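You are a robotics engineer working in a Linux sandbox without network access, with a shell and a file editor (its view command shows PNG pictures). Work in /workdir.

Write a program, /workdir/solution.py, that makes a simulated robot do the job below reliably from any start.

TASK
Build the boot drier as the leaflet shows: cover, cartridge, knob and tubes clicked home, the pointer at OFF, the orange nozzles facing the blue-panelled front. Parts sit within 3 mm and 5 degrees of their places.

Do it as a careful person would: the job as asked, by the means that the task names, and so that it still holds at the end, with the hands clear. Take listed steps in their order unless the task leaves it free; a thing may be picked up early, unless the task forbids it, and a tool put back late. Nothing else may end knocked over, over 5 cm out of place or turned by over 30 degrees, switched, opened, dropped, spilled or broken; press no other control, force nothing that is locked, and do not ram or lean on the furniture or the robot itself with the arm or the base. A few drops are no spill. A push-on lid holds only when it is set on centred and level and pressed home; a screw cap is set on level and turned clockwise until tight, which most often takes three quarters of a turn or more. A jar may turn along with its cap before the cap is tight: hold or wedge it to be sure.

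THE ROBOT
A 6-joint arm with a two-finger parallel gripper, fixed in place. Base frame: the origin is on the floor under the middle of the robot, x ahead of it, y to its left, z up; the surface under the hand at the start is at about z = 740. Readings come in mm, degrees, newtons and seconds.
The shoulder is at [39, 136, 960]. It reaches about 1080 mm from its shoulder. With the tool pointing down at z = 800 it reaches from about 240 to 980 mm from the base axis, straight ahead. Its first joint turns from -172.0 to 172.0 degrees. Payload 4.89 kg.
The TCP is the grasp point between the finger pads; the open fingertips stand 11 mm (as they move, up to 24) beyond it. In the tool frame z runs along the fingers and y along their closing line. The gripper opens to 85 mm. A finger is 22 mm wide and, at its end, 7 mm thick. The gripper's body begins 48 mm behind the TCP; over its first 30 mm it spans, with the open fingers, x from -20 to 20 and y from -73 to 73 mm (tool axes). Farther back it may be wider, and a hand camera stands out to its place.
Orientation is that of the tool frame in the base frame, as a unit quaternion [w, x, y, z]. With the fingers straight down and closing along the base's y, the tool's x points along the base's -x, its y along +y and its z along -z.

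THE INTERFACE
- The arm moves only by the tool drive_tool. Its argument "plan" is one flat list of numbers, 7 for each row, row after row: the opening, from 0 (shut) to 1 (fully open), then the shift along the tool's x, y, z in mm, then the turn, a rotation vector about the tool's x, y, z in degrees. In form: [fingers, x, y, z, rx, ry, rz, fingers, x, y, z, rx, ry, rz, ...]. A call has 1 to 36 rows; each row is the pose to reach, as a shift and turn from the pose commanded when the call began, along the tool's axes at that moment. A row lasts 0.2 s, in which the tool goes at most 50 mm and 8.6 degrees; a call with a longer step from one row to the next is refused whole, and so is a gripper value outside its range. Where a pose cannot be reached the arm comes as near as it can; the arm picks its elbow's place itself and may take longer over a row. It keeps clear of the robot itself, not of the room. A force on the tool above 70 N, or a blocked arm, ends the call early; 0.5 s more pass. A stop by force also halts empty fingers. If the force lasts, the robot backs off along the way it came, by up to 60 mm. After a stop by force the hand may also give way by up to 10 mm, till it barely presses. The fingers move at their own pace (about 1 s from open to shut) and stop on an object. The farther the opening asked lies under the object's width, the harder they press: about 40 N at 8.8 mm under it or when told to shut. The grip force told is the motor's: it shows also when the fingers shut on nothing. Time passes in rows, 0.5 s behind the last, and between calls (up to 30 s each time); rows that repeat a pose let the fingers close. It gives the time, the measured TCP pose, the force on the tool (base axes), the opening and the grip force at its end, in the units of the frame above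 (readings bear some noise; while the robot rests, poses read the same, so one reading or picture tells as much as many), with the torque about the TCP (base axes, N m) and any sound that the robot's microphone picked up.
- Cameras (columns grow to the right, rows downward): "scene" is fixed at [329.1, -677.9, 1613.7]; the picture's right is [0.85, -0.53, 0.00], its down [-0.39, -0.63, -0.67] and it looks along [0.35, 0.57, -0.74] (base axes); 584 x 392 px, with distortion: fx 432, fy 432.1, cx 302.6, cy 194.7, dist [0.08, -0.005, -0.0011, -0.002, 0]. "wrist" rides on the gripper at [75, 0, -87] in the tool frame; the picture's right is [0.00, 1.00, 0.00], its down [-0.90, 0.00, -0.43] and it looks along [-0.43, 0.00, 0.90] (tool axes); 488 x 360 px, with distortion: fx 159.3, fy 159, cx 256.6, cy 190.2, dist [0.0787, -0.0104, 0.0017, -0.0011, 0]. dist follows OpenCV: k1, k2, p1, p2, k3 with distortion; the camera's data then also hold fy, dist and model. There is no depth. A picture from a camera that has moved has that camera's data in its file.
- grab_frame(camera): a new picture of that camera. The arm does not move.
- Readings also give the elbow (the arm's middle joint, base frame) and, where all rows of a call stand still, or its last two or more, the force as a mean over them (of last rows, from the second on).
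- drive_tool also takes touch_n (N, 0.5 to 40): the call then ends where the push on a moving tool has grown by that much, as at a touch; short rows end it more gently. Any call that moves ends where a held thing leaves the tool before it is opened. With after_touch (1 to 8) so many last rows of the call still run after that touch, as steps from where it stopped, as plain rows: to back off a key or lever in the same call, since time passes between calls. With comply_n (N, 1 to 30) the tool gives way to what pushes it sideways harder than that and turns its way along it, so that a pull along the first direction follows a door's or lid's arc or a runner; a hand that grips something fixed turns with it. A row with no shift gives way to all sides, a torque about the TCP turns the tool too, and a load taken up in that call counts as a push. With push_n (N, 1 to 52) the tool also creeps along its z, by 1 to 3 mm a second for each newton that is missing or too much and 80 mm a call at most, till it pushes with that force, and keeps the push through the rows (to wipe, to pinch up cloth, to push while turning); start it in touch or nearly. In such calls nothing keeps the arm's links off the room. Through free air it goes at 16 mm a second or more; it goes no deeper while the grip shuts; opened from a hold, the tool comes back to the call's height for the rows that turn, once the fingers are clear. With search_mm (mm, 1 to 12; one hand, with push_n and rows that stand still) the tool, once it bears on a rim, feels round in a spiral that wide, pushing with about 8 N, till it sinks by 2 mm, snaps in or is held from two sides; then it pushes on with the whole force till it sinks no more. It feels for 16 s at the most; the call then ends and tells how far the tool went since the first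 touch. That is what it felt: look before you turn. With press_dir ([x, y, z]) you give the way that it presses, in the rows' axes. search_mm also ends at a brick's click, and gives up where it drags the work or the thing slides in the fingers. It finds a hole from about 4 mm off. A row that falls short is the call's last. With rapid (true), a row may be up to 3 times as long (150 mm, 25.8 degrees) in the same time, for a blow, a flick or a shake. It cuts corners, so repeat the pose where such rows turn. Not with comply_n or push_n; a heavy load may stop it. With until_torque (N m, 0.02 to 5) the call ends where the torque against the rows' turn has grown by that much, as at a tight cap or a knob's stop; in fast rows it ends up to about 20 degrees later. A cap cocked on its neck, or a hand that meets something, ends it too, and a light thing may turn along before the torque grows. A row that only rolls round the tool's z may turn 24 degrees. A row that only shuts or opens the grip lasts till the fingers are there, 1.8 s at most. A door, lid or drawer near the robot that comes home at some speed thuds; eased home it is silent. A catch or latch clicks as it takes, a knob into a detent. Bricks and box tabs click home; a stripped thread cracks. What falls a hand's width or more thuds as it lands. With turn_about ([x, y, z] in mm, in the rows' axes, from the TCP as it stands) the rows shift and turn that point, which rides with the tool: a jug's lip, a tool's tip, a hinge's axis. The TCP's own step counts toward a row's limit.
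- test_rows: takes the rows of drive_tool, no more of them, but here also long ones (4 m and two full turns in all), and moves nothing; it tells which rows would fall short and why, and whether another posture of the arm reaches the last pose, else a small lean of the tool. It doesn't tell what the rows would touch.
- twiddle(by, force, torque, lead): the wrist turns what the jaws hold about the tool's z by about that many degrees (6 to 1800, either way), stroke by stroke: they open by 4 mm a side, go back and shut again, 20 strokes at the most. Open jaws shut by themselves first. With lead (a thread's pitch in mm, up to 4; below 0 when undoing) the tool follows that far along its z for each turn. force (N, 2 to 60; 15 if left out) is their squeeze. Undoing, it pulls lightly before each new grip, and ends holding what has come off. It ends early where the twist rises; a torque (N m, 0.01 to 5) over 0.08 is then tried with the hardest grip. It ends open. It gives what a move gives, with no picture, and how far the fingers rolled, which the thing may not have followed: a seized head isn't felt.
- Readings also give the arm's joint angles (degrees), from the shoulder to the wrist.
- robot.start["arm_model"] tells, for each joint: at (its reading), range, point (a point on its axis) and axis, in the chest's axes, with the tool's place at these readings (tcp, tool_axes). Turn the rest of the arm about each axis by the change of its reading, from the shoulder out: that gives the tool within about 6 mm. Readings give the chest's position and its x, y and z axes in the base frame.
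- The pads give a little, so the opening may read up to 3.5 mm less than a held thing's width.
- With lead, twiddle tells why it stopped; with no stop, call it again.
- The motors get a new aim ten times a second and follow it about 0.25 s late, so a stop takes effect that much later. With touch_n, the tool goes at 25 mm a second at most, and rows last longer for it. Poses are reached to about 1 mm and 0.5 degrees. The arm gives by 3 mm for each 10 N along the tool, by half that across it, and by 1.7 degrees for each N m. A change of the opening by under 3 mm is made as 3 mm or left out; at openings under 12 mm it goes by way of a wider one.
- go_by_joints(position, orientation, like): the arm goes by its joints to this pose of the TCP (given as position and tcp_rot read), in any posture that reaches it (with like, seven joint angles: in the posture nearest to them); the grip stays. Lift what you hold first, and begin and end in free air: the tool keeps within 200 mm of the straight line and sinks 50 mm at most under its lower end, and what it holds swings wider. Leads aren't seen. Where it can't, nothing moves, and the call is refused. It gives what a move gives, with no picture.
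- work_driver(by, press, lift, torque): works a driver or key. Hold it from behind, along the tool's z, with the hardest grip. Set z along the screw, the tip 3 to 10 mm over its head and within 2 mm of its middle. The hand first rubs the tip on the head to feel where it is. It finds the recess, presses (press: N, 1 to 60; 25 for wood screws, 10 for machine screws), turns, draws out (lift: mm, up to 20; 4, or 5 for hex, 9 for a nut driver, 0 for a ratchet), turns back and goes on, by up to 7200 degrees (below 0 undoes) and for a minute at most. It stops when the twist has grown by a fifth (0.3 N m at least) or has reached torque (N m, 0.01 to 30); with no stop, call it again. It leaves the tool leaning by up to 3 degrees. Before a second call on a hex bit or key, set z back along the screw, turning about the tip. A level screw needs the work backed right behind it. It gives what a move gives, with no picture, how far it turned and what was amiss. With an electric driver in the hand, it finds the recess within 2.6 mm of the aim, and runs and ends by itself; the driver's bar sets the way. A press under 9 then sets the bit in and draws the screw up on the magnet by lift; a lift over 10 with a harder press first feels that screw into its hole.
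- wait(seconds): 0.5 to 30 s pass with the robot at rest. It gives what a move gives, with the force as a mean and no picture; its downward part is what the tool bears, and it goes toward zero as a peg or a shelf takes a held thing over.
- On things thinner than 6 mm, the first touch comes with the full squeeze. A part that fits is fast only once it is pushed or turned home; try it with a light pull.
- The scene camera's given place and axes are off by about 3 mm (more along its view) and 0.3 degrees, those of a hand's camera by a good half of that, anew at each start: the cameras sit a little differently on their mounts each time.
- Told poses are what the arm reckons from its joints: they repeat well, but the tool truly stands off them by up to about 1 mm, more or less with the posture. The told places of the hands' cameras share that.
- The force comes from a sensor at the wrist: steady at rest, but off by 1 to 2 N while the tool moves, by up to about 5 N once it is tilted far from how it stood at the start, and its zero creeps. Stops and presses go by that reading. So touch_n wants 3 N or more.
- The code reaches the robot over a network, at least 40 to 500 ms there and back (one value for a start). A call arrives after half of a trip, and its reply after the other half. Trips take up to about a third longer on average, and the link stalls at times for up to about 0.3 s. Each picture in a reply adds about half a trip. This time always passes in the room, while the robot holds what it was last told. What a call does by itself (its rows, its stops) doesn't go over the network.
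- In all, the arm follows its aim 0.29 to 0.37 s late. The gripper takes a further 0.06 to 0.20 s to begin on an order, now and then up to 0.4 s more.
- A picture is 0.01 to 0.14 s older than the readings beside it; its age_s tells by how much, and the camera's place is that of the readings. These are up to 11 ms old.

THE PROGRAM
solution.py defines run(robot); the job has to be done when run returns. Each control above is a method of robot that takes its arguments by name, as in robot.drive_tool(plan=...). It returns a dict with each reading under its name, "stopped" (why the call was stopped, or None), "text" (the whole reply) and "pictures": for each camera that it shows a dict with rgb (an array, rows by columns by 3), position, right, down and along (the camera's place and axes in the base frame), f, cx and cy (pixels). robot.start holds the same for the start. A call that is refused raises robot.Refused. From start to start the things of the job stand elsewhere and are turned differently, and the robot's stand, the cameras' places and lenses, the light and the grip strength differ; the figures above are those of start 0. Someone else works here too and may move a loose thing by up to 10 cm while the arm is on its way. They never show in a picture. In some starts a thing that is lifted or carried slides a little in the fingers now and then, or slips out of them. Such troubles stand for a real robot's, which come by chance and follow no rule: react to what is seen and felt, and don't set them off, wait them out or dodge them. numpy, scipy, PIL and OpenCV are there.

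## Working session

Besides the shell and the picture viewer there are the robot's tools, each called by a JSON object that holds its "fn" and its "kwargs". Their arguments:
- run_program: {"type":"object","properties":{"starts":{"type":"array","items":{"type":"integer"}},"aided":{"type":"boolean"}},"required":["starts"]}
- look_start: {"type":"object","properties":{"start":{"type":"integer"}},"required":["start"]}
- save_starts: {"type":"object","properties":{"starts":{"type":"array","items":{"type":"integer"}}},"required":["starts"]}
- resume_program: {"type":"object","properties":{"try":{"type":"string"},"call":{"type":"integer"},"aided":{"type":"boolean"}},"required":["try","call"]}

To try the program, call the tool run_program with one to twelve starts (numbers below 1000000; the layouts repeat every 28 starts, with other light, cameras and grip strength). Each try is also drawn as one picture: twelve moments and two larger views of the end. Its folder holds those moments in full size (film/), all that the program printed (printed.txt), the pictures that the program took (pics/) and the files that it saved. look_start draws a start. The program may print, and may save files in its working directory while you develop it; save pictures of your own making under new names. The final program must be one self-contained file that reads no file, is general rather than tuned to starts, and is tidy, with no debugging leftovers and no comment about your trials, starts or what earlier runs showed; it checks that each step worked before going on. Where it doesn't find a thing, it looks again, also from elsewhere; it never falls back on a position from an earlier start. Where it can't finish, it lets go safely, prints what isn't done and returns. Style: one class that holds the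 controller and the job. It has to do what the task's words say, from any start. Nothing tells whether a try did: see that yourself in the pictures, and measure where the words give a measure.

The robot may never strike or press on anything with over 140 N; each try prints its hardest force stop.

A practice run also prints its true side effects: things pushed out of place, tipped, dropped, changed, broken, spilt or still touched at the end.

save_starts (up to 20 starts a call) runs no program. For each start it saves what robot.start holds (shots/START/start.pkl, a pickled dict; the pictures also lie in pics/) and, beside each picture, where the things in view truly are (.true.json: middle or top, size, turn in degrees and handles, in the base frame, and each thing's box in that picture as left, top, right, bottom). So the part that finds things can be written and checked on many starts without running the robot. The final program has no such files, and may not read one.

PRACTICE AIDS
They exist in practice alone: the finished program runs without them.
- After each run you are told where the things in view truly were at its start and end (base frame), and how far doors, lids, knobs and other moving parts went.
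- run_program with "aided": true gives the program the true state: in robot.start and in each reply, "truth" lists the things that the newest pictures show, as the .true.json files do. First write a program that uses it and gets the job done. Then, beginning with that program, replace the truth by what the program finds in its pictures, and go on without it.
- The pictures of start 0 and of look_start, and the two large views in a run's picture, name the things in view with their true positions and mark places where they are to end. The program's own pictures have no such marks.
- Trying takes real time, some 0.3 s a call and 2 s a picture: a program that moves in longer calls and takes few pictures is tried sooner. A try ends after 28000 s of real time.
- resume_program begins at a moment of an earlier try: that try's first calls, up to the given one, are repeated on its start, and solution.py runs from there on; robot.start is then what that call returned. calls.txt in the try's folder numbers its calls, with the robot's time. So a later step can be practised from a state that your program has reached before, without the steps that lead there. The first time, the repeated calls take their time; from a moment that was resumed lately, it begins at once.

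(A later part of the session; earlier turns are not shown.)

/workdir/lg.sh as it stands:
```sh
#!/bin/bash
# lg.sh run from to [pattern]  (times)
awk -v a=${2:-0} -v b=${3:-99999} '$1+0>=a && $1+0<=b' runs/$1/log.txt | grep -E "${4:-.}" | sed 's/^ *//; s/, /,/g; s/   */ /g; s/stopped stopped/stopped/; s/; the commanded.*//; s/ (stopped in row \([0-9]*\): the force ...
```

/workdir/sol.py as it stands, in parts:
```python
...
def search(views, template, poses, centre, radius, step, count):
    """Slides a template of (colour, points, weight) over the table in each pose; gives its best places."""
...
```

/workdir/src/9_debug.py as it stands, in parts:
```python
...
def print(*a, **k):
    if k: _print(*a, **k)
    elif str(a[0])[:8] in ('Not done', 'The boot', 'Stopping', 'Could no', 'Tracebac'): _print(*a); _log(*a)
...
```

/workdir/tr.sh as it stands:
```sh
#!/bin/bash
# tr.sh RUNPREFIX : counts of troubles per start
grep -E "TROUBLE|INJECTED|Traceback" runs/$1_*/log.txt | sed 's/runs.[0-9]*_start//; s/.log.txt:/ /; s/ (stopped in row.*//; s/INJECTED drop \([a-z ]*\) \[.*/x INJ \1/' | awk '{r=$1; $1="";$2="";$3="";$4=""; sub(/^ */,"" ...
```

{"fn": "run_program", "kwargs": {"starts": [50,53,54,55,56,57,58,59,60,61], "aided": true}}

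```text
start 50: the program ran to its end; ended at 260 s after 95 calls; force stops 0; side effects: none; picture: runs/029_start50/film.png
truly, at the start (base frame, mm): blower unit middle [526.0, 525.0, 783.0], turned -41.0 degrees; orange boot nozzle middle [307.0, 770.0, 788.0], turned -44.0 degrees; orange boot nozzle middle [758.0, 349.0, 788.0], turned -45.0 degrees; yellow glove cap middle [260.0, 515.0, 767.0], turned 31.0 degrees; yellow glove cap middle [618.0, 640.0, 767.0], turned 123.0 degrees; air filter middle [623.0, 144.0, 751.0], turned 14.0 degrees; long tube middle [372.0, 836.0, 822.0], turned -44.0 degrees; long tube middle [823.0, 414.0, 822.0], turned -45.0 degrees; short tube middle [425.0, 784.0, 792.0], turned -44.0 degrees; short tube middle [771.0, 467.0, 792.0], turned -45.0 degrees; blue filter cover middle [254.0, 667.0, 762.0], turned 175.0 degrees; green scent cartridge middle [651.0, 347.0, 763.0], turned 172.0 degrees; timer knob middle [612.0, 308.0, 758.0], turned -45.0 degrees; handle board middle [806.0, 127.0, 813.0], turned 45.0 degrees; long green panel middle [834.0, 99.0, 769.0], turned 45.0 degrees; long green panel middle [863.0, 71.0, 769.0], turned 45.0 degrees
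truly, at the end (base frame, mm): blower unit middle [525.0, 525.0, 783.0], turned -41.0 degrees; orange boot nozzle middle [307.0, 770.0, 788.0], turned -44.0 degrees; orange boot nozzle middle [758.0, 349.0, 788.0], turned -45.0 degrees; yellow glove cap middle [260.0, 515.0, 767.0], turned 31.0 degrees; yellow glove cap middle [618.0, 640.0, 767.0], turned 123.0 degrees; air filter middle [554.0, 559.0, 817.0], turned 139.0 degrees; long tube middle [372.0, 836.0, 822.0], turned -44.0 degrees; long tube middle [823.0, 414.0, 822.0], turned -45.0 degrees; short tube middle [425.0, 784.0, 792.0], turned -44.0 degrees; short tube middle [771.0, 467.0, 792.0], turned -45.0 degrees; blue filter cover middle [254.0, 667.0, 762.0], turned 175.0 degrees; green scent cartridge middle [651.0, 344.0, 763.0], turned -115.0 degrees; timer knob middle [612.0, 308.0, 758.0], turned -45.0 degrees; leaflet middle [727.0, 727.0, 873.0], turned -45.0 degrees; filter board middle [716.0, 359.0, 752.0], turned -45.0 degrees; cover board middle [318.0, 728.0, 752.0], turned -44.0 degrees

start 53: the program ran to its end; ended at 127 s after 43 calls; force stops 0; side effects: none; picture: runs/029_start53/film.png
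truly, at the start (base frame, mm): blower unit middle [526.0, -107.0, 783.0], turned 176.0 degrees; orange boot nozzle middle [616.0, 129.0, 788.0], turned -89.0 degrees; orange boot nozzle middle [578.0, -471.0, 788.0], turned -98.0 degrees; yellow glove cap middle [745.0, 243.0, 767.0], turned -94.0 degrees; yellow glove cap middle [740.0, -43.0, 767.0], turned 11.0 degrees; air filter middle [419.0, -459.0, 759.0], turned -159.0 degrees; long tube middle [708.0, 130.0, 822.0], turned -89.0 degrees; long tube middle [669.0, -485.0, 822.0], turned -98.0 degrees; short tube middle [709.0, 56.0, 792.0], turned -89.0 degrees; short tube middle [680.0, -412.0, 792.0], turned -98.0 degrees; blue filter cover middle [483.0, 71.0, 762.0], turned 42.0 degrees; green scent cartridge middle [527.0, -389.0, 771.0], turned -98.0 degrees; timer knob middle [441.0, -381.0, 758.0], turned 116.0 degrees
truly, at the end (base frame, mm): blower unit middle [526.0, -107.0, 783.0], turned 176.0 degrees; orange boot nozzle middle [616.0, 129.0, 788.0], turned -89.0 degrees; orange boot nozzle middle [578.0, -471.0, 788.0], turned -98.0 degrees; yellow glove cap middle [745.0, 243.0, 767.0], turned -94.0 degrees; yellow glove cap middle [740.0, -43.0, 767.0], turned 11.0 degrees; air filter middle [523.0, -151.0, 817.0], turned 176.0 degrees; long tube middle [708.0, 130.0, 822.0], turned -89.0 degrees; short tube middle [709.0, 56.0, 792.0], turned -89.0 degrees; short tube middle [680.0, -412.0, 792.0], turned -98.0 degrees; blue filter cover middle [483.0, 71.0, 762.0], turned 42.0 degrees; green scent cartridge middle [527.0, -389.0, 771.0], turned -98.0 degrees; timer knob middle [441.0, -381.0, 758.0], turned 116.0 degrees; cover board middle [593.0, 91.0, 752.0], turned -89.0 degrees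; filter board middle [561.0, -431.0, 752.0], turned -98.0 degrees; leaflet middle [918.0, -181.0, 873.0], turned -89.0 degrees; blue side brush middle [600.0, 271.0, 773.0], turned -90.0 degrees

start 54: the program ran to its end; ended at 248 s after 90 calls; force stops 0; side effects: none; picture: runs/029_start54/film.png
truly, at the start (base frame, mm): blower unit middle [557.0, -209.0, 783.0], turned 7.0 degrees; orange boot nozzle middle [560.0, 68.0, 788.0], turned -88.0 degrees; orange boot nozzle middle [600.0, -559.0, 788.0], turned -82.0 degrees; yellow glove cap middle [786.0, 143.0, 767.0], turned 118.0 degrees; yellow glove cap middle [347.0, -246.0, 767.0], turned 180.0 degrees; air filter middle [596.0, -448.0, 758.0], turned 35.0 degrees; long tube middle [652.0, 71.0, 822.0], turned -88.0 degrees; long tube middle [692.0, -546.0, 822.0], turned -82.0 degrees; short tube middle [655.0, -3.0, 792.0], turned -88.0 degrees; short tube middle [682.0, -473.0, 792.0], turned -82.0 degrees; blue filter cover middle [439.0, 28.0, 762.0], turned -88.0 degrees; green scent cartridge middle [528.0, -494.0, 771.0], turned -82.0 degrees; timer knob middle [451.0, -495.0, 758.0], turned 50.0 degrees; blue side brush middle [550.0, 171.0, 773.0], turned -90.0 degrees; blue side brush middle [550.0, 259.0, 773.0], turned -90.0 degrees; side brush board middle [550.0, 215.0, 755.0], turned -90.0 degrees
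truly, at the end (base frame, mm): blower unit middle [557.0, -209.0, 783.0], turned 7.0 degrees; orange boot nozzle middle [560.0, 68.0, 788.0], turned -88.0 degrees; orange boot nozzle middle [600.0, -559.0, 788.0], turned -82.0 degrees; yellow glove cap middle [786.0, 143.0, 767.0], turned 118.0 degrees; yellow glove cap middle [347.0, -246.0, 767.0], turned 180.0 degrees; air filter middle [552.0, -164.0, 817.0], turned 7.0 degrees; long tube middle [652.0, 71.0, 822.0], turned -88.0 degrees; long tube middle [692.0, -546.0, 822.0], turned -82.0 degrees; short tube middle [655.0, -3.0, 792.0], turned -88.0 degrees; short tube middle [682.0, -473.0, 792.0], turned -82.0 degrees; blue filter cover middle [439.0, 28.0, 762.0], turned -88.0 degrees; green scent cartridge middle [528.0, -494.0, 771.0], turned -82.0 degrees; timer knob middle [451.0, -495.0, 758.0], turned 50.0 degrees; cover board middle [539.0, 31.0, 752.0], turned -88.0 degrees; leaflet middle [843.0, -240.0, 873.0], turned -90.0 degrees; blue side brush middle [550.0, 171.0, 773.0], turned -90.0 degrees

start 55: the program ran to its end; ended at 380 s after 142 calls; force stops 0; side effects: none; picture: runs/029_start55/film.png
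truly, at the start (base frame, mm): blower unit middle [491.0, -155.0, 783.0], turned -2.0 degrees; orange boot nozzle middle [637.0, 92.0, 788.0], turned -98.0 degrees; orange boot nozzle middle [541.0, -418.0, 788.0], turned -85.0 degrees; yellow glove cap middle [724.0, -259.0, 767.0], turned -153.0 degrees; yellow glove cap middle [711.0, -469.0, 767.0], turned -175.0 degrees; air filter middle [502.0, -537.0, 751.0], turned 145.0 degrees; long tube middle [728.0, 79.0, 822.0], turned -98.0 degrees; long tube middle [633.0, -410.0, 822.0], turned -85.0 degrees; short tube middle [717.0, 6.0, 792.0], turned -98.0 degrees; short tube middle [626.0, -336.0, 792.0], turned -85.0 degrees; blue filter cover middle [520.0, 55.0, 762.0], turned 147.0 degrees; green scent cartridge middle [472.0, -350.0, 771.0], turned -85.0 degrees; timer knob middle [404.0, -343.0, 758.0], turned -4.0 degrees; blue side brush middle [550.0, 221.0, 773.0], turned -90.0 degrees; cover board middle [609.0, 59.0, 752.0], turned -98.0 degrees; blue side brush middle [550.0, 309.0, 773.0], turned -90.0 degrees
truly, at the end (base frame, mm): blower unit middle [491.0, -155.0, 783.0], turned -2.0 degrees; orange boot nozzle middle [637.0, 92.0, 788.0], turned -98.0 degrees; orange boot nozzle middle [541.0, -418.0, 788.0], turned -85.0 degrees; yellow glove cap middle [724.0, -259.0, 767.0], turned -153.0 degrees; yellow glove cap middle [711.0, -469.0, 767.0], turned -175.0 degrees; air filter middle [492.0, -111.0, 817.0], turned 178.0 degrees; long tube middle [728.0, 79.0, 822.0], turned -98.0 degrees; long tube middle [633.0, -410.0, 822.0], turned -85.0 degrees; short tube middle [717.0, 6.0, 792.0], turned -98.0 degrees; short tube middle [626.0, -336.0, 792.0], turned -85.0 degrees;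 blue filter cover middle [520.0, 55.0, 762.0], turned 147.0 degrees; green scent cartridge middle [472.0, -350.0, 771.0], turned -85.0 degrees; timer knob middle [404.0, -343.0, 758.0], turned -4.0 degrees; cover board middle [609.0, 59.0, 752.0], turned -98.0 degrees; filter board middle [515.0, -383.0, 752.0], turned -85.0 degrees; blue side brush middle [550.0, 221.0, 773.0], turned -90.0 degrees

start 56: the program ran to its end; ended at 262 s after 93 calls; force stops 0; side effects: none; picture: runs/029_start56/film.png
truly, at the start (base frame, mm): blower unit middle [554.0, -160.0, 783.0], turned 178.0 degrees; orange boot nozzle middle [646.0, 159.0, 788.0], turned -80.0 degrees; orange boot nozzle middle [737.0, -482.0, 788.0], turned -91.0 degrees; yellow glove cap middle [807.0, -101.0, 767.0], turned -11.0 degrees; yellow glove cap middle [459.0, -324.0, 767.0], turned -93.0 degrees; air filter middle [758.0, -396.0, 759.0], turned 55.0 degrees; long tube middle [736.0, 176.0, 822.0], turned -80.0 degrees; long tube middle [829.0, -484.0, 822.0], turned -91.0 degrees; short tube middle [750.0, 103.0, 792.0], turned -80.0 degrees; short tube middle [831.0, -410.0, 792.0], turned -91.0 degrees; blue filter cover middle [539.0, 106.0, 762.0], turned -53.0 degrees; green scent cartridge middle [664.0, -412.0, 763.0], turned -136.0 degrees; timer knob middle [606.0, -405.0, 758.0], turned -91.0 degrees
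truly, at the end (base frame, mm): blower unit middle [554.0, -160.0, 783.0], turned 178.0 degrees; orange boot nozzle middle [646.0, 159.0, 788.0], turned -80.0 degrees; orange boot nozzle middle [737.0, -482.0, 788.0], turned -91.0 degrees; yellow glove cap middle [807.0, -101.0, 767.0], turned -11.0 degrees; yellow glove cap middle [459.0, -325.0, 767.0], turned -92.0 degrees; air filter middle [552.0, -205.0, 817.0], turned -1.0 degrees; long tube middle [736.0, 176.0, 822.0], turned -80.0 degrees; long tube middle [829.0, -484.0, 822.0], turned -91.0 degrees; short tube middle [750.0, 103.0, 792.0], turned -80.0 degrees; short tube middle [831.0, -410.0, 792.0], turned -91.0 degrees; blue filter cover middle [539.0, 106.0, 762.0], turned -53.0 degrees; green scent cartridge middle [666.0, -414.0, 763.0], turned -64.0 degrees; timer knob middle [606.0, -405.0, 758.0], turned -91.0 degrees; filter board middle [715.0, -444.0, 752.0], turned -91.0 degrees; cover board middle [630.0, 118.0, 752.0], turned -80.0 degrees; handle board middle [610.0, -630.0, 813.0], turned 0.0 degrees

start 57: the program ran to its end; ended at 163 s after 47 calls; force stops 0; side effects: none; picture: runs/029_start57/film.png
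truly, at the start (base frame, mm): blower unit middle [516.0, -500.0, 783.0], turned -134.0 degrees; orange boot nozzle middle [741.0, -326.0, 788.0], turned -135.0 degrees; orange boot nozzle middle [349.0, -758.0, 788.0], turned -135.0 degrees; yellow glove cap middle [377.0, -364.0, 767.0], turned -41.0 degrees; yellow glove cap middle [196.0, -462.0, 767.0], turned 72.0 degrees; air filter middle [296.0, -812.0, 751.0], turned 111.0 degrees; long tube middle [806.0, -391.0, 822.0], turned -135.0 degrees; long tube middle [414.0, -823.0, 822.0], turned -135.0 degrees; short tube middle [753.0, -443.0, 792.0], turned -135.0 degrees; short tube middle [467.0, -771.0, 792.0], turned -135.0 degrees; blue filter cover middle [628.0, -265.0, 762.0], turned -135.0 degrees; green scent cartridge middle [354.0, -676.0, 763.0], turned 33.0 degrees; timer knob middle [308.0, -612.0, 758.0], turned -135.0 degrees; blue side brush middle [793.0, -197.0, 773.0], turned -135.0 degrees; blue side brush middle [855.0, -135.0, 773.0], turned -135.0 degrees
truly, at the end (base frame, mm): blower unit middle [514.0, -497.0, 783.0], turned -134.0 degrees; orange boot nozzle middle [741.0, -326.0, 788.0], turned -135.0 degrees; orange boot nozzle middle [349.0, -758.0, 788.0], turned -135.0 degrees; yellow glove cap middle [377.0, -364.0, 767.0], turned -41.0 degrees; yellow glove cap middle [196.0, -462.0, 767.0], turned 72.0 degrees; air filter middle [546.0, -527.0, 817.0], turned 46.0 degrees; long tube middle [806.0, -391.0, 822.0], turned -135.0 degrees; long tube middle [414.0, -823.0, 822.0], turned -135.0 degrees; short tube middle [753.0, -443.0, 792.0], turned -135.0 degrees; short tube middle [467.0, -771.0, 792.0], turned -135.0 degrees; blue filter cover middle [628.0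, -265.0, 762.0], turned -135.0 degrees; green scent cartridge middle [354.0, -676.0, 763.0], turned 33.0 degrees; timer knob middle [308.0, -612.0, 758.0], turned -135.0 degrees; leaflet middle [771.0, -667.0, 873.0], turned -137.0 degrees; cover board middle [699.0, -336.0, 752.0], turned -135.0 degrees; filter board middle [359.0, -716.0, 752.0], turned -135.0 degrees

start 58: the program ran to its end; ended at 226 s after 91 calls; force stops 0; side effects: none; picture: runs/029_start58/film.png
truly, at the start (base frame, mm): blower unit middle [496.0, -287.0, 783.0], turned -162.0 degrees; orange boot nozzle middle [591.0, 21.0, 788.0], turned -86.0 degrees; orange boot nozzle middle [630.0, -632.0, 788.0], turned -98.0 degrees; yellow glove cap middle [580.0, -45.0, 775.0], turned 37.0 degrees; yellow glove cap middle [548.0, -618.0, 775.0], turned -87.0 degrees; air filter middle [329.0, -526.0, 751.0], turned 91.0 degrees; long tube middle [683.0, 28.0, 822.0], turned -86.0 degrees; long tube middle [721.0, -646.0, 822.0], turned -98.0 degrees; short tube middle [688.0, -46.0, 792.0], turned -86.0 degrees; short tube middle [732.0, -572.0, 792.0], turned -98.0 degrees; blue filter cover middle [471.0, -25.0, 762.0], turned -86.0 degrees; green scent cartridge middle [579.0, -550.0, 771.0], turned -98.0 degrees; timer knob middle [509.0, -539.0, 758.0], turned -98.0 degrees
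truly, at the end (base frame, mm): blower unit middle [496.0, -287.0, 783.0], turned -162.0 degrees; orange boot nozzle middle [591.0, 21.0, 788.0], turned -86.0 degrees; orange boot nozzle middle [630.0, -632.0, 788.0], turned -98.0 degrees; yellow glove cap middle [580.0, -45.0, 775.0], turned 37.0 degrees; yellow glove cap middle [548.0, -618.0, 775.0], turned -87.0 degrees; air filter middle [509.0, -329.0, 817.0], turned -162.0 degrees; long tube middle [683.0, 28.0, 822.0], turned -86.0 degrees; long tube middle [721.0, -646.0, 822.0], turned -98.0 degrees; short tube middle [732.0, -572.0, 792.0], turned -98.0 degrees; blue filter cover middle [471.0, -25.0, 762.0], turned -86.0 degrees; green scent cartridge middle [579.0, -550.0, 771.0], turned -98.0 degrees; timer knob middle [509.0, -539.0, 758.0], turned -98.0 degrees; filter board middle [613.0, -592.0, 752.0], turned -98.0 degrees; cover board middle [571.0, -18.0, 752.0], turned -86.0 degrees; leaflet middle [879.0, -300.0, 873.0], turned -90.0 degrees

start 59: the program ran to its end; ended at 169 s after 59 calls; force stops 0; side effects: none; picture: runs/029_start59/film.png
truly, at the start (base frame, mm): blower unit middle [644.0, -303.0, 783.0], turned -90.0 degrees; orange boot nozzle middle [696.0, 19.0, 788.0], turned -85.0 degrees; orange boot nozzle middle [733.0, -589.0, 788.0], turned -90.0 degrees; yellow glove cap middle [484.0, -325.0, 767.0], turned -166.0 degrees; yellow glove cap middle [791.0, -316.0, 767.0], turned -43.0 degrees; air filter middle [428.0, -494.0, 751.0], turned -134.0 degrees; long tube middle [788.0, 26.0, 822.0], turned -85.0 degrees; long tube middle [825.0, -589.0, 822.0], turned -90.0 degrees; short tube middle [794.0, -47.0, 792.0], turned -85.0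 degrees; short tube middle [825.0, -515.0, 792.0], turned -90.0 degrees; blue filter cover middle [592.0, -44.0, 762.0], turned 160.0 degrees; green scent cartridge middle [662.0, -530.0, 763.0], turned 79.0 degrees; timer knob middle [600.0, -515.0, 758.0], turned -90.0 degrees; blue side brush middle [650.0, 121.0, 773.0], turned -90.0 degrees; cover board middle [676.0, -20.0, 752.0], turned -85.0 degrees; blue side brush middle [650.0, 209.0, 773.0], turned -90.0 degrees
truly, at the end (base frame, mm): blower unit middle [644.0, -303.0, 783.0], turned -90.0 degrees; orange boot nozzle middle [696.0, 19.0, 788.0], turned -85.0 degrees; orange boot nozzle middle [733.0, -589.0, 788.0], turned -90.0 degrees; yellow glove cap middle [484.0, -325.0, 767.0], turned -166.0 degrees; yellow glove cap middle [791.0, -316.0, 767.0], turned -43.0 degrees; air filter middle [688.0, -304.0, 822.0], turned -90.0 degrees; long tube middle [788.0, 26.0, 822.0], turned -85.0 degrees; long tube middle [825.0, -589.0, 822.0], turned -90.0 degrees; short tube middle [794.0, -47.0, 792.0], turned -85.0 degrees; short tube middle [825.0, -515.0, 792.0], turned -90.0 degrees; blue filter cover middle [592.0, -44.0, 762.0], turned 160.0 degrees; green scent cartridge middle [662.0, -530.0, 763.0], turned 79.0 degrees; timer knob middle [600.0, -515.0, 758.0], turned -90.0 degrees; filter board middle [710.0, -552.0, 752.0], turned -90.0 degrees; leaflet middle [979.0, -300.0, 873.0], turned -90.0 degrees; cover board middle [676.0, -20.0, 752.0], turned -85.0 degrees

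start 60: the program ran to its end; ended at 777 s after 285 calls; force stops 0; side effects: none; picture: runs/029_start60/film.png
truly, at the start (base frame, mm): blower unit middle [538.0, -196.0, 783.0], turned 177.0 degrees; orange boot nozzle middle [590.0, 103.0, 788.0], turned -81.0 degrees; orange boot nozzle middle [522.0, -436.0, 788.0], turned -83.0 degrees; yellow glove cap middle [909.0, 60.0, 767.0], turned -114.0 degrees; yellow glove cap middle [781.0, -533.0, 767.0], turned -21.0 degrees; air filter middle [562.0, -546.0, 751.0], turned 17.0 degrees; long tube middle [681.0, 118.0, 822.0], turned -81.0 degrees; long tube middle [614.0, -425.0, 822.0], turned -83.0 degrees; short tube middle [693.0, 45.0, 792.0], turned -81.0 degrees; short tube middle [605.0, -351.0, 792.0], turned -83.0 degrees; blue filter cover middle [487.0, 43.0, 762.0], turned -148.0 degrees; green scent cartridge middle [451.0, -370.0, 771.0], turned -83.0 degrees; timer knob middle [382.0, -378.0, 758.0], turned -83.0 degrees; filter board middle [495.0, -402.0, 752.0], turned -83.0 degrees; leaflet middle [807.0, -257.0, 873.0], turned -90.0 degrees
truly, at the end (base frame, mm): blower unit middle [538.0, -196.0, 783.0], turned 177.0 degrees; orange boot nozzle middle [590.0, 103.0, 788.0], turned -81.0 degrees; yellow glove cap middle [909.0, 60.0, 767.0], turned -114.0 degrees; yellow glove cap middle [781.0, -533.0, 767.0], turned -21.0 degrees; long tube middle [681.0, 118.0, 822.0], turned -81.0 degrees; long tube middle [614.0, -425.0, 822.0], turned -83.0 degrees; blue filter cover middle [487.0, 43.0, 762.0], turned -148.0 degrees; timer knob middle [382.0, -378.0, 758.0], turned -83.0 degrees; blue side brush middle [550.0, 309.0, 773.0], turned -90.0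 degrees; side brush board middle [550.0, 265.0, 755.0], turned -90.0 degrees; scrubber frame middle [565.0, 510.0, 801.0], turned -90.0 degrees; blue side brush middle [550.0, 221.0, 773.0], turned -90.0 degrees; mud bar middle [725.0, 510.0, 778.0], turned -90.0 degrees; bar holder middle [725.0, 510.0, 751.0], turned -90.0 degrees; cover board middle [574.0, 63.0, 752.0], turned -81.0 degrees; leaflet middle [879.0, 510.0, 873.0], turned -90.0 degrees

start 61: the program ran to its end; ended at 240 s after 92 calls; force stops 0; side effects: none; picture: runs/029_start61/film.png
truly, at the start (base frame, mm): blower unit middle [532.0, -165.0, 783.0], turned 177.0 degrees; orange boot nozzle middle [564.0, 73.0, 788.0], turned -89.0 degrees; orange boot nozzle middle [604.0, -432.0, 788.0], turned -93.0 degrees; yellow glove cap middle [752.0, 43.0, 767.0], turned 36.0 degrees; yellow glove cap middle [351.0, -502.0, 767.0], turned 15.0 degrees; air filter middle [526.0, -474.0, 757.0], turned 90.0 degrees; long tube middle [657.0, 74.0, 822.0], turned -89.0 degrees; long tube middle [696.0, -436.0, 822.0], turned -93.0 degrees; short tube middle [657.0, 0.0, 792.0], turned -89.0 degrees; short tube middle [699.0, -362.0, 792.0], turned -93.0 degrees; blue filter cover middle [442.0, 35.0, 762.0], turned -89.0 degrees; green scent cartridge middle [545.0, -355.0, 771.0], turned -93.0 degrees; timer knob middle [475.0, -352.0, 758.0], turned -93.0 degrees; cover board middle [542.0, 36.0, 752.0], turned -89.0 degrees; filter board middle [583.0, -394.0, 752.0], turned -93.0 degrees; leaflet middle [857.0, -234.0, 873.0], turned -93.0 degrees
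truly, at the end (base frame, mm): blower unit middle [532.0, -165.0, 783.0], turned 177.0 degrees; orange boot nozzle middle [564.0, 73.0, 788.0], turned -89.0 degrees; orange boot nozzle middle [604.0, -432.0, 788.0], turned -93.0 degrees; yellow glove cap middle [752.0, 43.0, 767.0], turned 36.0 degrees; yellow glove cap middle [351.0, -502.0, 767.0], turned 15.0 degrees; air filter middle [529.0, -209.0, 817.0], turned 177.0 degrees; long tube middle [657.0, 74.0, 822.0], turned -89.0 degrees; long tube middle [696.0, -436.0, 822.0], turned -93.0 degrees; short tube middle [657.0, 0.0, 792.0], turned -89.0 degrees; short tube middle [699.0, -362.0, 792.0], turned -93.0 degrees; blue filter cover middle [442.0, 35.0, 762.0], turned -89.0 degrees; green scent cartridge middle [545.0, -355.0, 771.0], turned -93.0 degrees; timer knob middle [475.0, -352.0, 758.0], turned -93.0 degrees; filter board middle [583.0, -394.0, 752.0], turned -93.0 degrees; cover board middle [542.0, 36.0, 752.0], turned -89.0 degrees; leaflet middle [857.0, -234.0, 873.0], turned -93.0 degrees
```

```bash
cd /workdir; ./tr.sh 029; for s in 50 55 59 60; do echo == $s; ./lg.sh 029_start$s 0 9999 'INJ|trace|study|TROUBLE|stock|DRAG|seat|plan|lower|push'; done
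```

```text
50: 1x INJ filter; 1x filter slipped out of fingers; 
54: 1x INJ filter; 1x filter slipped out of fingers; 
55: 1x fingers did not close on filter; 1x INJ filter; 1x filter slipped out of fingers; 
56: 1x INJ filter; 1x filter slipped out of fingers; 
58: 1x INJ filter; 1x filter slipped out of fingers; 
59: 1x INJ filter; 1x filter slipped out of fingers; 
60: 1x INJ filter; 1x filter slipped out of fingers; 6x filter is not where it was; 
61: 1x INJ filter; 1x filter slipped out of fingers; 
== 50
52.0 c28 stock p11 [('long tube',[372.0,834.0,822.0],0,''),('long tube',[823.0,413.0,822.0],0,''),('short tube',[425.0,782.0,792.0],0,''),('short tube',[771.0,465.0,792.0],0,''),('nozzle',[7
52.0 c28 plan filter tcp [-0.0,0.0,32.7] w44 lean 0 effort 1 joints [1.0,31.0,110.0,-0.0,0.0,13.0] direct 1.4s
105.7 c38 INJECTED drop filter [636.0,228.0,1020.0]
111.0 c40 TROUBLE the filter slipped out of the fingers
141.0 c60 trace p20 from [637.0,228.0,988.0] [([630.0,183.0,751.0],'err [-0.1,-1.8,-3.7] yaw -28.0 tilt 0.0/6')]
185.7 c76 study p24 filter best 0.89 moved [-0.4,1.3,3.7] err [-0.5,-0.5,-0.1] yaw 0.3 tilt 6.2/6
185.7 c76 plan filter tcp [-0.0,0.0,32.7] w44 lean 6 effort 2 joints [3.0,32.0,112.0,-5.0,4.0,25.0] direct 1.5s
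247.8 c90 lower aside 0.4 above 20.0 tilt 0.4 twist -0.0 lean 1 -> aside 0.2 above 11.1 tilt 0.3 twist -0.1 lean 0 [1.9,1.7,-0.3]
254.9 c92 push 10 ['search_mm'] aside 0.4 above 2.8 tilt 0.5 twist -0.4 lean 1 [0.0,-0.1,1.0] w 43.9
259.2 c95 seat p27 [0.77,0.77] aside 0.4 above 0.4 tilt 0.9 twist 0.4 err [0.7,-1.6,0.6] yaw -179.2 tilt 0.9/0
== 55
45.7 c26 stock p11 [('long tube',[631.0,-411.0,823.0],0,''),('long tube',[727.0,77.0,823.0],0,''),('short tube',[716.0,4.0,793.0],0,''),('short tube',[625.0,-337.0,793.0],0,''),('nozzle',[53
45.7 c26 plan filter tcp [0.0,-0.0,32.7] w44 lean 0 effort 1 joints [-62.0,42.0,89.0,-0.0,-0.0,27.0] direct 1.6s
99.3 c35 TROUBLE the fingers did not close on the filter
129.9 c55 trace p20 from [500.0,-538.0,752.0] [([555.0,-547.0,752.0],'err [5.0,4.9,0.6] yaw -144.0 tilt 0.0/0')]
172.1 c71 study p24 filter best 0.8 moved [-6.1,-5.8,-0.1] err [-1.1,-1.0,0.5] yaw -0.2 tilt 0.0/0
172.1 c71 plan filter tcp [-0.0,0.0,32.7] w44 lean 0 effort 2 joints [-59.0,47.0,80.0,-0.0,-0.0,-157.0] direct 1.5s
224.3 c81 INJECTED drop filter [549.0,-552.0,976.0]
230.2 c83 TROUBLE the filter slipped out of the fingers
262.9 c104 trace p33 from [550.0,-552.0,942.0] [([555.0,-542.0,752.0],'err [2.0,2.9,0.6] yaw -144.0 tilt 0.0/0')]
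304.5 c120 study p37 filter best 0.8 moved [-3.6,-4.4,-0.1] err [-1.6,-1.5,0.5] yaw -0.3 tilt 0.0/0
304.5 c120 plan filter tcp [-0.0,0.0,32.7] w44 lean 0 effort 2 joints [-59.0,47.0,80.0,-0.0,-0.0,-158.0] direct 1.4s
370.8 c137 lower aside 0.3 above 19.2 tilt 0.2 twist 0.1 lean 0 -> aside 0.3 above 11.6 tilt 0.1 twist 0.1 lean 0 [-0.5,1.4,0.0]
376.4 c139 push 10 ['search_mm'] aside 1.3 above 0.9 tilt 0.1 twist -0.5 lean 0 [-0.7,0.9,-0.6] w 44.1
380.1 c142 seat p40 [0.75] aside 0.7 above 0.9 tilt 0.2 twist -0.8 err [0.2,-1.2,1.8] yaw 179.1 tilt 0.2/0
== 59
55.7 c26 stock p11 [('long tube',[787.0,27.0,822.0],0,''),('long tube',[824.0,-589.0,822.0],0,''),('short tube',[824.0,-515.0,792.0],0,''),('short tube',[793.0,-47.0,792.0],0,''),('nozzle',[
55.7 c26 plan filter tcp [0.0,-0.0,32.7] w44 lean 0 effort 1 joints [-66.0,35.0,104.0,-0.0,-0.0,-67.0] direct 1.3s
111.2 c36 INJECTED drop filter [688.0,-304.0,1015.0]
118.5 c38 TROUBLE the filter slipped out of the fingers
150.8 c56 trace p20 from [688.0,-305.0,983.0] [([685.0,-304.0,819.0],'err [-2.7,-0.0,-3.3] yaw -0.3 tilt 2.3/16')]
167.9 c59 seat p21 [0.48] aside 0.3 above 1.8 tilt 2.3 twist 0.2 err [-0.7,0.4,-2.9] yaw -0.1 tilt 2.3/16
== 60
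49.6 c27 stock p11 [('long tube',[681.0,117.0,822.0],0,''),('long tube',[614.0,-426.0,822.0],0,''),('short tube',[605.0,-353.0,792.0],0,''),('short tube',[693.0,43.0,792.0],0,''),('nozzle',[
49.6 c27 plan filter tcp [0.0,-0.0,32.7] w44 lean 0 effort 1 joints [-58.0,48.0,79.0,-0.0,0.0,-105.0] direct 1.5s
102.1 c37 INJECTED drop filter [570.0,-394.0,985.0]
109.0 c39 TROUBLE the filter slipped out of the fingers
140.1 c59 trace p20 from [570.0,-394.0,952.0] [([543.0,-547.0,751.0],'err [-55.7,-10.1,-0.4] yaw -20.0 tilt 0.0/180')]
181.8 c75 study p24 filter best 0.85 moved [55.6,9.0,0.0] err [-0.0,-1.0,-0.3] yaw -179.5 tilt 180.0/180
181.8 c75 plan filter tcp [9.3,-0.0,-5.2] w44 lean 30 effort 10 joints [-65.0,49.0,85.0,-2.0,30.0,85.0] STOPOVER 6.6s
254.9 c90 lower aside 6.4 above -0.4 tilt 0.1 twist 0.2 lean 60 -> aside 0.9 above -0.5 tilt 0.1 twist 0.2 lean 60 [-1.0,2.2,-1.5]
293.1 c109 study p31 filter best 0.78 moved [0.2,-0.1,0.1] err [0.6,-0.8,-0.4] yaw -64.4 tilt 90.0/90
293.1 c109 plan filter tcp [9.3,-0.0,30.2] w44 lean 60 effort 13 joints [59.0,41.0,99.0,49.0,-40.0,29.0] direct 0.9s
326.9 c112 TROUBLE the filter is not where it was
356.3 c131 trace p40 from [319.0,363.0,776.0] [([318.0,368.0,751.0],'err [0.3,3.9,-25.4] yaw 172.0 tilt 0.0/90')]
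395.5 c146 study p44 filter best 0.79 moved [0.5,-4.6,24.9] err [0.8,-0.7,-0.5] yaw -67.6 tilt 90.0/90
395.5 c146 plan filter tcp [9.3,-0.0,30.2] w44 lean 60 effort 13 joints [59.0,41.0,99.0,49.0,-40.0,29.0] direct 0.9s
428.2 c149 TROUBLE the filter is not where it was
458.1 c168 trace p53 from [319.0,363.0,776.0] [([493.0,338.0,751.0],'err [175.3,-26.1,-25.4] yaw 172.0 tilt 0.0/90')]
499.9 c183 study p57 filter best 0.41 moved [0.0,0.0,0.0] err [175.3,-26.1,-25.4] yaw 172.0 tilt 0.0/90
499.9 c183 TROUBLE the filter is not where it was
548.8 c201 trace p65 from [493.0,338.0,751.0] [([533.0,268.0,751.0],'err [215.2,-96.0,-25.4] yaw 172.0 tilt 0.0/90')]
590.1 c216 study p69 filter best 0.37 moved [0.0,0.0,0.0] err [215.2,-96.0,-25.4] yaw 172.0 tilt 0.0/90
590.1 c216 TROUBLE the filter is not where it was
641.0 c235 trace p77 from [533.0,268.0,751.0] [([598.0,348.0,751.0],'err [280.2,-16.3,-25.4] yaw 172.0 tilt 0.0/90')]
682.4 c250 study p81 filter best 0.39 moved [0.0,0.0,0.0] err [280.2,-16.3,-25.4] yaw 172.0 tilt 0.0/90
682.4 c250 TROUBLE the filter is not where it was
735.0 c270 trace p89 from [598.0,348.0,751.0] [([543.0,353.0,751.0],'err [225.3,-11.2,-25.4] yaw 172.0 tilt 0.0/90')]
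776.3 c285 study p93 filter best 0.38 moved [0.0,0.0,0.0] err [225.3,-11.2,-25.4] yaw 172.0 tilt 0.0/90
776.3 c285 TROUBLE the filter is not where it was
```

```bash
cd /workdir; ./lg.sh 029_start60 180 430 'inspect|held|plan|study'; cat t30.py; python t30.py 029_start60 32 45; cat t46.py
```

```text
181.8 c75 study p24 filter best 0.85 moved [55.6,9.0,0.0] err [-0.0,-1.0,-0.3] yaw -179.5 tilt 180.0/180
181.8 c75 plan filter tcp [9.3,-0.0,-5.2] w44 lean 30 effort 10 joints [-65.0,49.0,85.0,-2.0,30.0,85.0] STOPOVER 6.6s
222.5 c79 inspect p25 filter [0.85,0.84,0.45,0.84,0.83,0.45,0.85] moved [-0.2,-0.0,0.0] err [-0.2,-1.1,-0.3] yaw -179.2 tilt 180.0/180
251.1 c88 held p26 [0.94,0.94,0.93,0.94] w 43.9 change [-1.1,-0.2,-1.1] [0.0,0.1,-0.1] err [0.4,-1.7,0.1] yaw 165.5 tilt 90.1/90
258.6 c93 inspect p27 filter [0.93,0.91,0.78,0.92,0.92,0.77,0.92] moved [-0.2,0.6,-0.8] err [0.4,-0.8,-0.5] yaw 120.0 tilt 90.0/90
293.1 c109 study p31 filter best 0.78 moved [0.2,-0.1,0.1] err [0.6,-0.8,-0.4] yaw -64.4 tilt 90.0/90
293.1 c109 plan filter tcp [9.3,-0.0,30.2] w44 lean 60 effort 13 joints [59.0,41.0,99.0,49.0,-40.0,29.0] direct 0.9s
326.9 c112 inspect p32 filter [0.75,0.74,0.44,0.76,0.75,0.44,0.32] moved [0.0,0.0,0.0] err [0.6,-0.8,-0.4] yaw -64.4 tilt 90.0/90
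395.5 c146 study p44 filter best 0.79 moved [0.5,-4.6,24.9] err [0.8,-0.7,-0.5] yaw -67.6 tilt 90.0/90
395.5 c146 plan filter tcp [9.3,-0.0,30.2] w44 lean 60 effort 13 joints [59.0,41.0,99.0,49.0,-40.0,29.0] direct 0.9s
428.2 c149 inspect p45 filter [0.76,0.74,0.46,0.76,0.74,0.46,0.08] moved [0.0,0.0,0.0] err [0.8,-0.7,-0.5] yaw -67.6 tilt 90.0/90
from sol import *; from dev import *
import sys
g=load_run(sys.argv[1]); out=[]
for i in map(int,sys.argv[2:]):
    d=g(i); I=show(d.view,d.things,1,False); cv2.putText(I,str(i),(5,20),0,.6,(0,0,255),2); out.append(I)
while len(out)%2: out.append(out[0]*0)
cv2.imwrite('tmp/a.png',np.vstack([np.hstack(out[i:i+2]) for i in range(0,len(out),2)]))
from sol import *; from dev import *
import sys
def state(run,n):
    g=load_run(run); d=g(12)
    b=BootDrier(Record(start=pickle.load(open('shots/0/start.pkl','rb')),Refused=KeyError)); b.unit=d.unit; b.table=d.unit[2,3]; b.loose=d.loose
    b.map_table([g(i).view for i in range(1,9)]); d=g(n)
    b.unit=d.unit; b.done=STEPS[:d.done]; b.todo=STEPS[d.done:]; b.loose=[loose_part(p.kind,p.pose,[],abs(p.pose[2,2])<.95) for p in d.loose]; b.tool=d.tool; b.white=d.white; b.mount=d.mount
    return b,g
if __name__=='__main__':
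    b,g=state('022_start36',124)
    for i in (123,124,125): print(g(i).tool[:3,3])
    pose=g(125).tool
    ch=np.array([raised(pose,pose[2,3]+r,Z) for r in (0,25,50,100,150,200,250)])
    print(b.crowding(ch,OPEN,spare=20.).round(),b.crowding(ch,OPEN).round(),np.degrees(joints_for(ch)).round())
```

View /workdir/tmp/a.png

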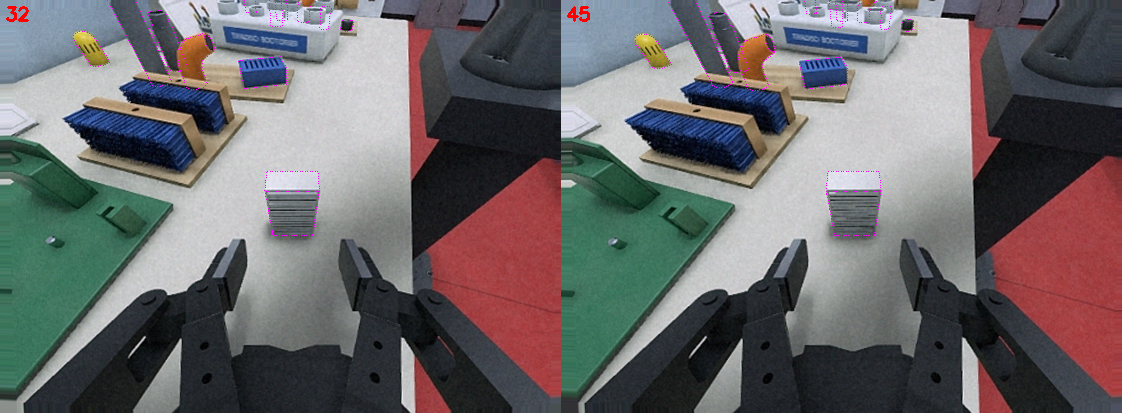

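```bash
cd /workdir; python - <<'E'
import glob,re,collections,numpy as np
D=collections.defaultdict(list)
for f in glob.glob('runs/02[2-9]_*/log.txt')+glob.glob('runs/016_*/log.txt'):
    name=None
    for l in open(f):
        m=re.search(r'STEP \d+ (.*) \d+$',l)
        if m: name=m[1]
        m=re.search(r'seat p\d+ \[(.*?)\] aside (\S+) above (\S+)',l)
        if m and m[1]:
            D[name].append(max(map(float,m[1].split(','))))
for k,v in D.items(): print(k,len(v),np.percentile(v,(0,5,10,25,50,90)).round(2))
E
grep -c "" runs/027_start41/log.txt; grep -h "seat p" runs/02[2-9]_*/log.txt runs/016_*/log.txt | awk '{for(i=1;i<=NF;i++) if($i=="above" && $(i+1)>2) print}' | cut -c1-150 | head -40
```

```text
filter 58 [0.48 0.52 0.58 0.66 0.72 0.85]
cover 35 [0.84 0.85 0.86 0.88 0.95 0.98]
cartridge 57 [0.08 0.57 0.66 0.82 0.86 0.9 ]
knob 59 [0.44 0.52 0.55 0.6  0.69 0.88]
long tube 103 [0.51 0.58 0.59 0.67 0.71 0.77]
nozzle 107 [0.24 0.57 0.6  0.62 0.67 0.75]
short tube 94 [0.53 0.67 0.71 0.73 0.78 0.83]
cap 58 [0.61 0.68 0.7  0.72 0.77 0.91]
174
 316.5 c125   seat p26 [0.8, 0.81] aside 0.1 above 2.5 tilt 0.2 twist 0.0  err [-0.4, 0.3, 1.4] yaw -90.4 tilt 0.2/0
 285.3 c108   seat p26 [0.77, 0.8] aside 0.8 above 10.1 tilt 0.5 twist 0.0  err [-0.9, 3.1, 6.2] yaw 125.2 tilt 0.5/5
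 305.0 c132   seat p29 [0.71, 0.73] aside 0.2 above 3.2 tilt 0.3 twist 0.0  err [-0.7, -0.1, 2.5] yaw -48.3 tilt 0.3/0
 543.8 c231   seat p46 [0.67] aside 0.5 above 2.1 tilt 0.5 twist -1.6  err [-0.9, -0.3, 2.4] yaw 0.0 tilt 0.5/0
 212.9 c82   seat p20 [0.79, 0.79] aside 0.5 above 6.3 tilt 0.2 twist 0.0  err [1.5, -0.9, 1.9] yaw -140.1 tilt 0.2/3
 118.5 c45   seat p14 [0.78, 0.84] aside 0.9 above 2.3 tilt 0.3 twist 0.2  err [-0.3, -0.7, 2.1] yaw -179.7 tilt 0.3/0
 228.5 c93   seat p21 [0.66, 0.74] aside 1.4 above 4.3 tilt 0.9 twist 0.0  err [-1.6, -0.3, -0.4] yaw -104.6 tilt 0.8/4
 348.7 c146   seat p29 [0.69, 0.72] aside 0.5 above 3.3 tilt 0.7 twist 0.0  err [-2.1, -0.5, 1.4] yaw -105.1 tilt 0.7/0
 685.9 c248   seat p50 [0.74, 0.75] aside 0.2 above 2.3 tilt 0.3 twist 0.0  err [0.4, -0.1, 1.7] yaw -105.1 tilt 0.2/0
 552.2 c218   seat p51 [0.61, 0.69] aside 1.5 above 3.1 tilt 0.9 twist 0.0  err [-0.9, 0.3, -1.3] yaw -162.4 tilt 0.9/6
 711.5 c292   seat p62 [0.77, 0.77] aside 0.6 above 2.6 tilt 0.4 twist 0.0  err [-1.6, 0.1, 2.5] yaw -77.1 tilt 0.4/0
 211.2 c83   seat p20 [0.43, 0.59] aside 1.0 above 4.5 tilt 0.6 twist 0.0  err [1.2, 0.0, 0.4] yaw 85.3 tilt 0.6/3
 402.0 c155   seat p34 [0.85, 0.85] aside 1.1 above 5.6 tilt 0.7 twist 0.0  err [-1.2, 0.6, 0.8] yaw -12.6 tilt 0.7/3
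 505.5 c202   seat p41 [0.77, 0.77] aside 0.3 above 2.2 tilt 0.2 twist 0.0  err [-0.6, 0.3, 1.2] yaw 29.5 tilt 0.2/0
 236.9 c88   seat p20 [0.83, 0.85] aside 0.8 above 3.6 tilt 0.5 twist 0.0  err [1.7, -1.1, -1.9] yaw 76.1 tilt 0.5/3
 264.6 c90   seat p20 [0.59, 0.6] aside 1.1 above 4.2 tilt 0.6 twist 0.0  err [-0.8, -0.8, 1.3] yaw -14.4 tilt 0.6/4
 434.2 c168   seat p31 [0.67, 0.67] aside 0.1 above 2.3 tilt 0.2 twist 0.0  err [-1.0, -1.1, 1.9] yaw 2.1 tilt 0.2/0
 242.3 c87   seat p20 [0.8, 0.81] aside 0.8 above 6.4 tilt 0.6 twist 0.0  err [-0.6, 1.1, 2.0] yaw -20.2 tilt 0.5/3
 745.1 c272   seat p51 [0.78, 0.78] aside 1.2 above 2.6 tilt 0.6 twist 0.0  err [-1.7, 2.6, 2.4] yaw -74.1 tilt 0.6/0
1137.5 c394   seat p76 [0.75, 0.75] aside 0.1 above 2.2 tilt 0.2 twist 0.0  err [0.3, 1.5, 1.4] yaw -3.0 tilt 0.2/0
 233.2 c88   seat p20 [0.51, 0.68] aside 0.1 above 2.5 tilt 0.1 twist 0.0  err [0.1, -2.0, -1.6] yaw 131.7 tilt 0.1/3
 868.0 c335   seat p74 [0.6] aside 0.8 above 2.3 tilt 0.9 twist -0.1  err [0.1, -2.3, 2.6] yaw -1.3 tilt 1.0/0
 441.5 c182   seat p34 [0.57] aside 0.2 above 2.1 tilt 0.8 twist -3.9  err [-1.5, -0.6, 1.4] yaw 0.2 tilt 0.8/0
 249.4 c101   seat p23 [0.9, 0.9] aside 0.2 above 2.4 tilt 0.1 twist 0.0  err [1.0, 0.4, -1.9] yaw 175.6 tilt 0.1/3
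 405.5 c178   seat p34 [0.8, 0.8] aside 0.5 above 3.0 tilt 0.7 twist 0.0  err [1.6, 0.5, 2.4] yaw -2.9 tilt 0.7/0
 458.8 c206   seat p38 [0.62] aside 0.6 above 2.1 tilt 0.5 twist 1.4  err [-0.0, 0.2, 2.0] yaw 0.3 tilt 0.5/0
 232.3 c86   seat p28 [0.65, 0.63] aside 0.2 above 2.7 tilt 0.4 twist -0.2  err [1.2, -0.1, 3.0] yaw 179.4 tilt 0.5/0
 398.2 c171   seat p38 [0.84, 0.84] aside 0.1 above 2.4 tilt 0.2 twist 0.0  err [-1.3, 0.1, 1.2] yaw 72.0 tilt 0.2/0
 548.3 c237   seat p48 [0.72, 0.73] aside 1.0 above 3.1 tilt 0.8 twist 0.0  err [-4.0, -1.2, 1.9] yaw 115.8 tilt 0.8/0
 216.7 c85   seat p20 [0.63, 0.61] aside 0.1 above 2.8 tilt 0.4 twist 0.0  err [-0.1, -3.5, -2.1] yaw 125.0 tilt 0.4/3
 413.9 c183   seat p34 [0.71] aside 0.5 above 2.1 tilt 0.5 twist 0.5  err [-0.3, -1.6, 1.5] yaw 0.2 tilt 0.5/0
 202.7 c87   seat p20 [0.78, 0.8] aside 1.2 above 4.8 tilt 0.8 twist 0.0  err [0.6, 0.8, 0.1] yaw -15.9 tilt 0.8/3
 338.2 c153   seat p30 [0.64, 0.66] aside 0.3 above 2.6 tilt 0.2 twist 0.0  err [1.0, -0.3, 0.3] yaw -18.0 tilt 0.2/0
 209.4 c87   seat p20 [0.85, 0.87] aside 1.1 above 5.9 tilt 0.7 twist 0.0  err [-1.3, -1.5, 0.9] yaw -12.2 tilt 0.7/3
 309.5 c134   seat p27 [0.79, 0.81] aside 0.3 above 3.2 tilt 0.3 twist 0.0  err [-0.1, -1.9, 2.0] yaw 28.7 tilt 0.3/0
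 368.3 c163   seat p31 [0.76, 0.77] aside 0.4 above 2.8 tilt 0.3 twist 0.0  err [-0.7, -1.6, 1.5] yaw -1.3 tilt 0.3/0
 421.5 c189   seat p35 [0.62] aside 0.4 above 2.1 tilt 0.5 twist 0.1  err [-1.2, -1.2, 1.8] yaw -0.0 tilt 0.5/0
 240.8 c89   seat p21 [0.89, 0.91] aside 0.3 above 7.1 tilt 0.2 twist 0.0  err [-2.6, -1.9, 3.3] yaw 139.8 tilt 0.2/4
 225.4 c90   seat p20 [0.85, 0.85] aside 0.6 above 6.7 tilt 0.4 twist 0.0  err [-0.0, 0.0, 2.6] yaw -72.2 tilt 0.3/3
 238.9 c81   seat p20 [0.87, 0.86] aside 0.0 above 3.1 tilt 0.1 twist 0.0  err [-0.5, -0.1, -1.3] yaw 15.3 tilt 0.1/3
```

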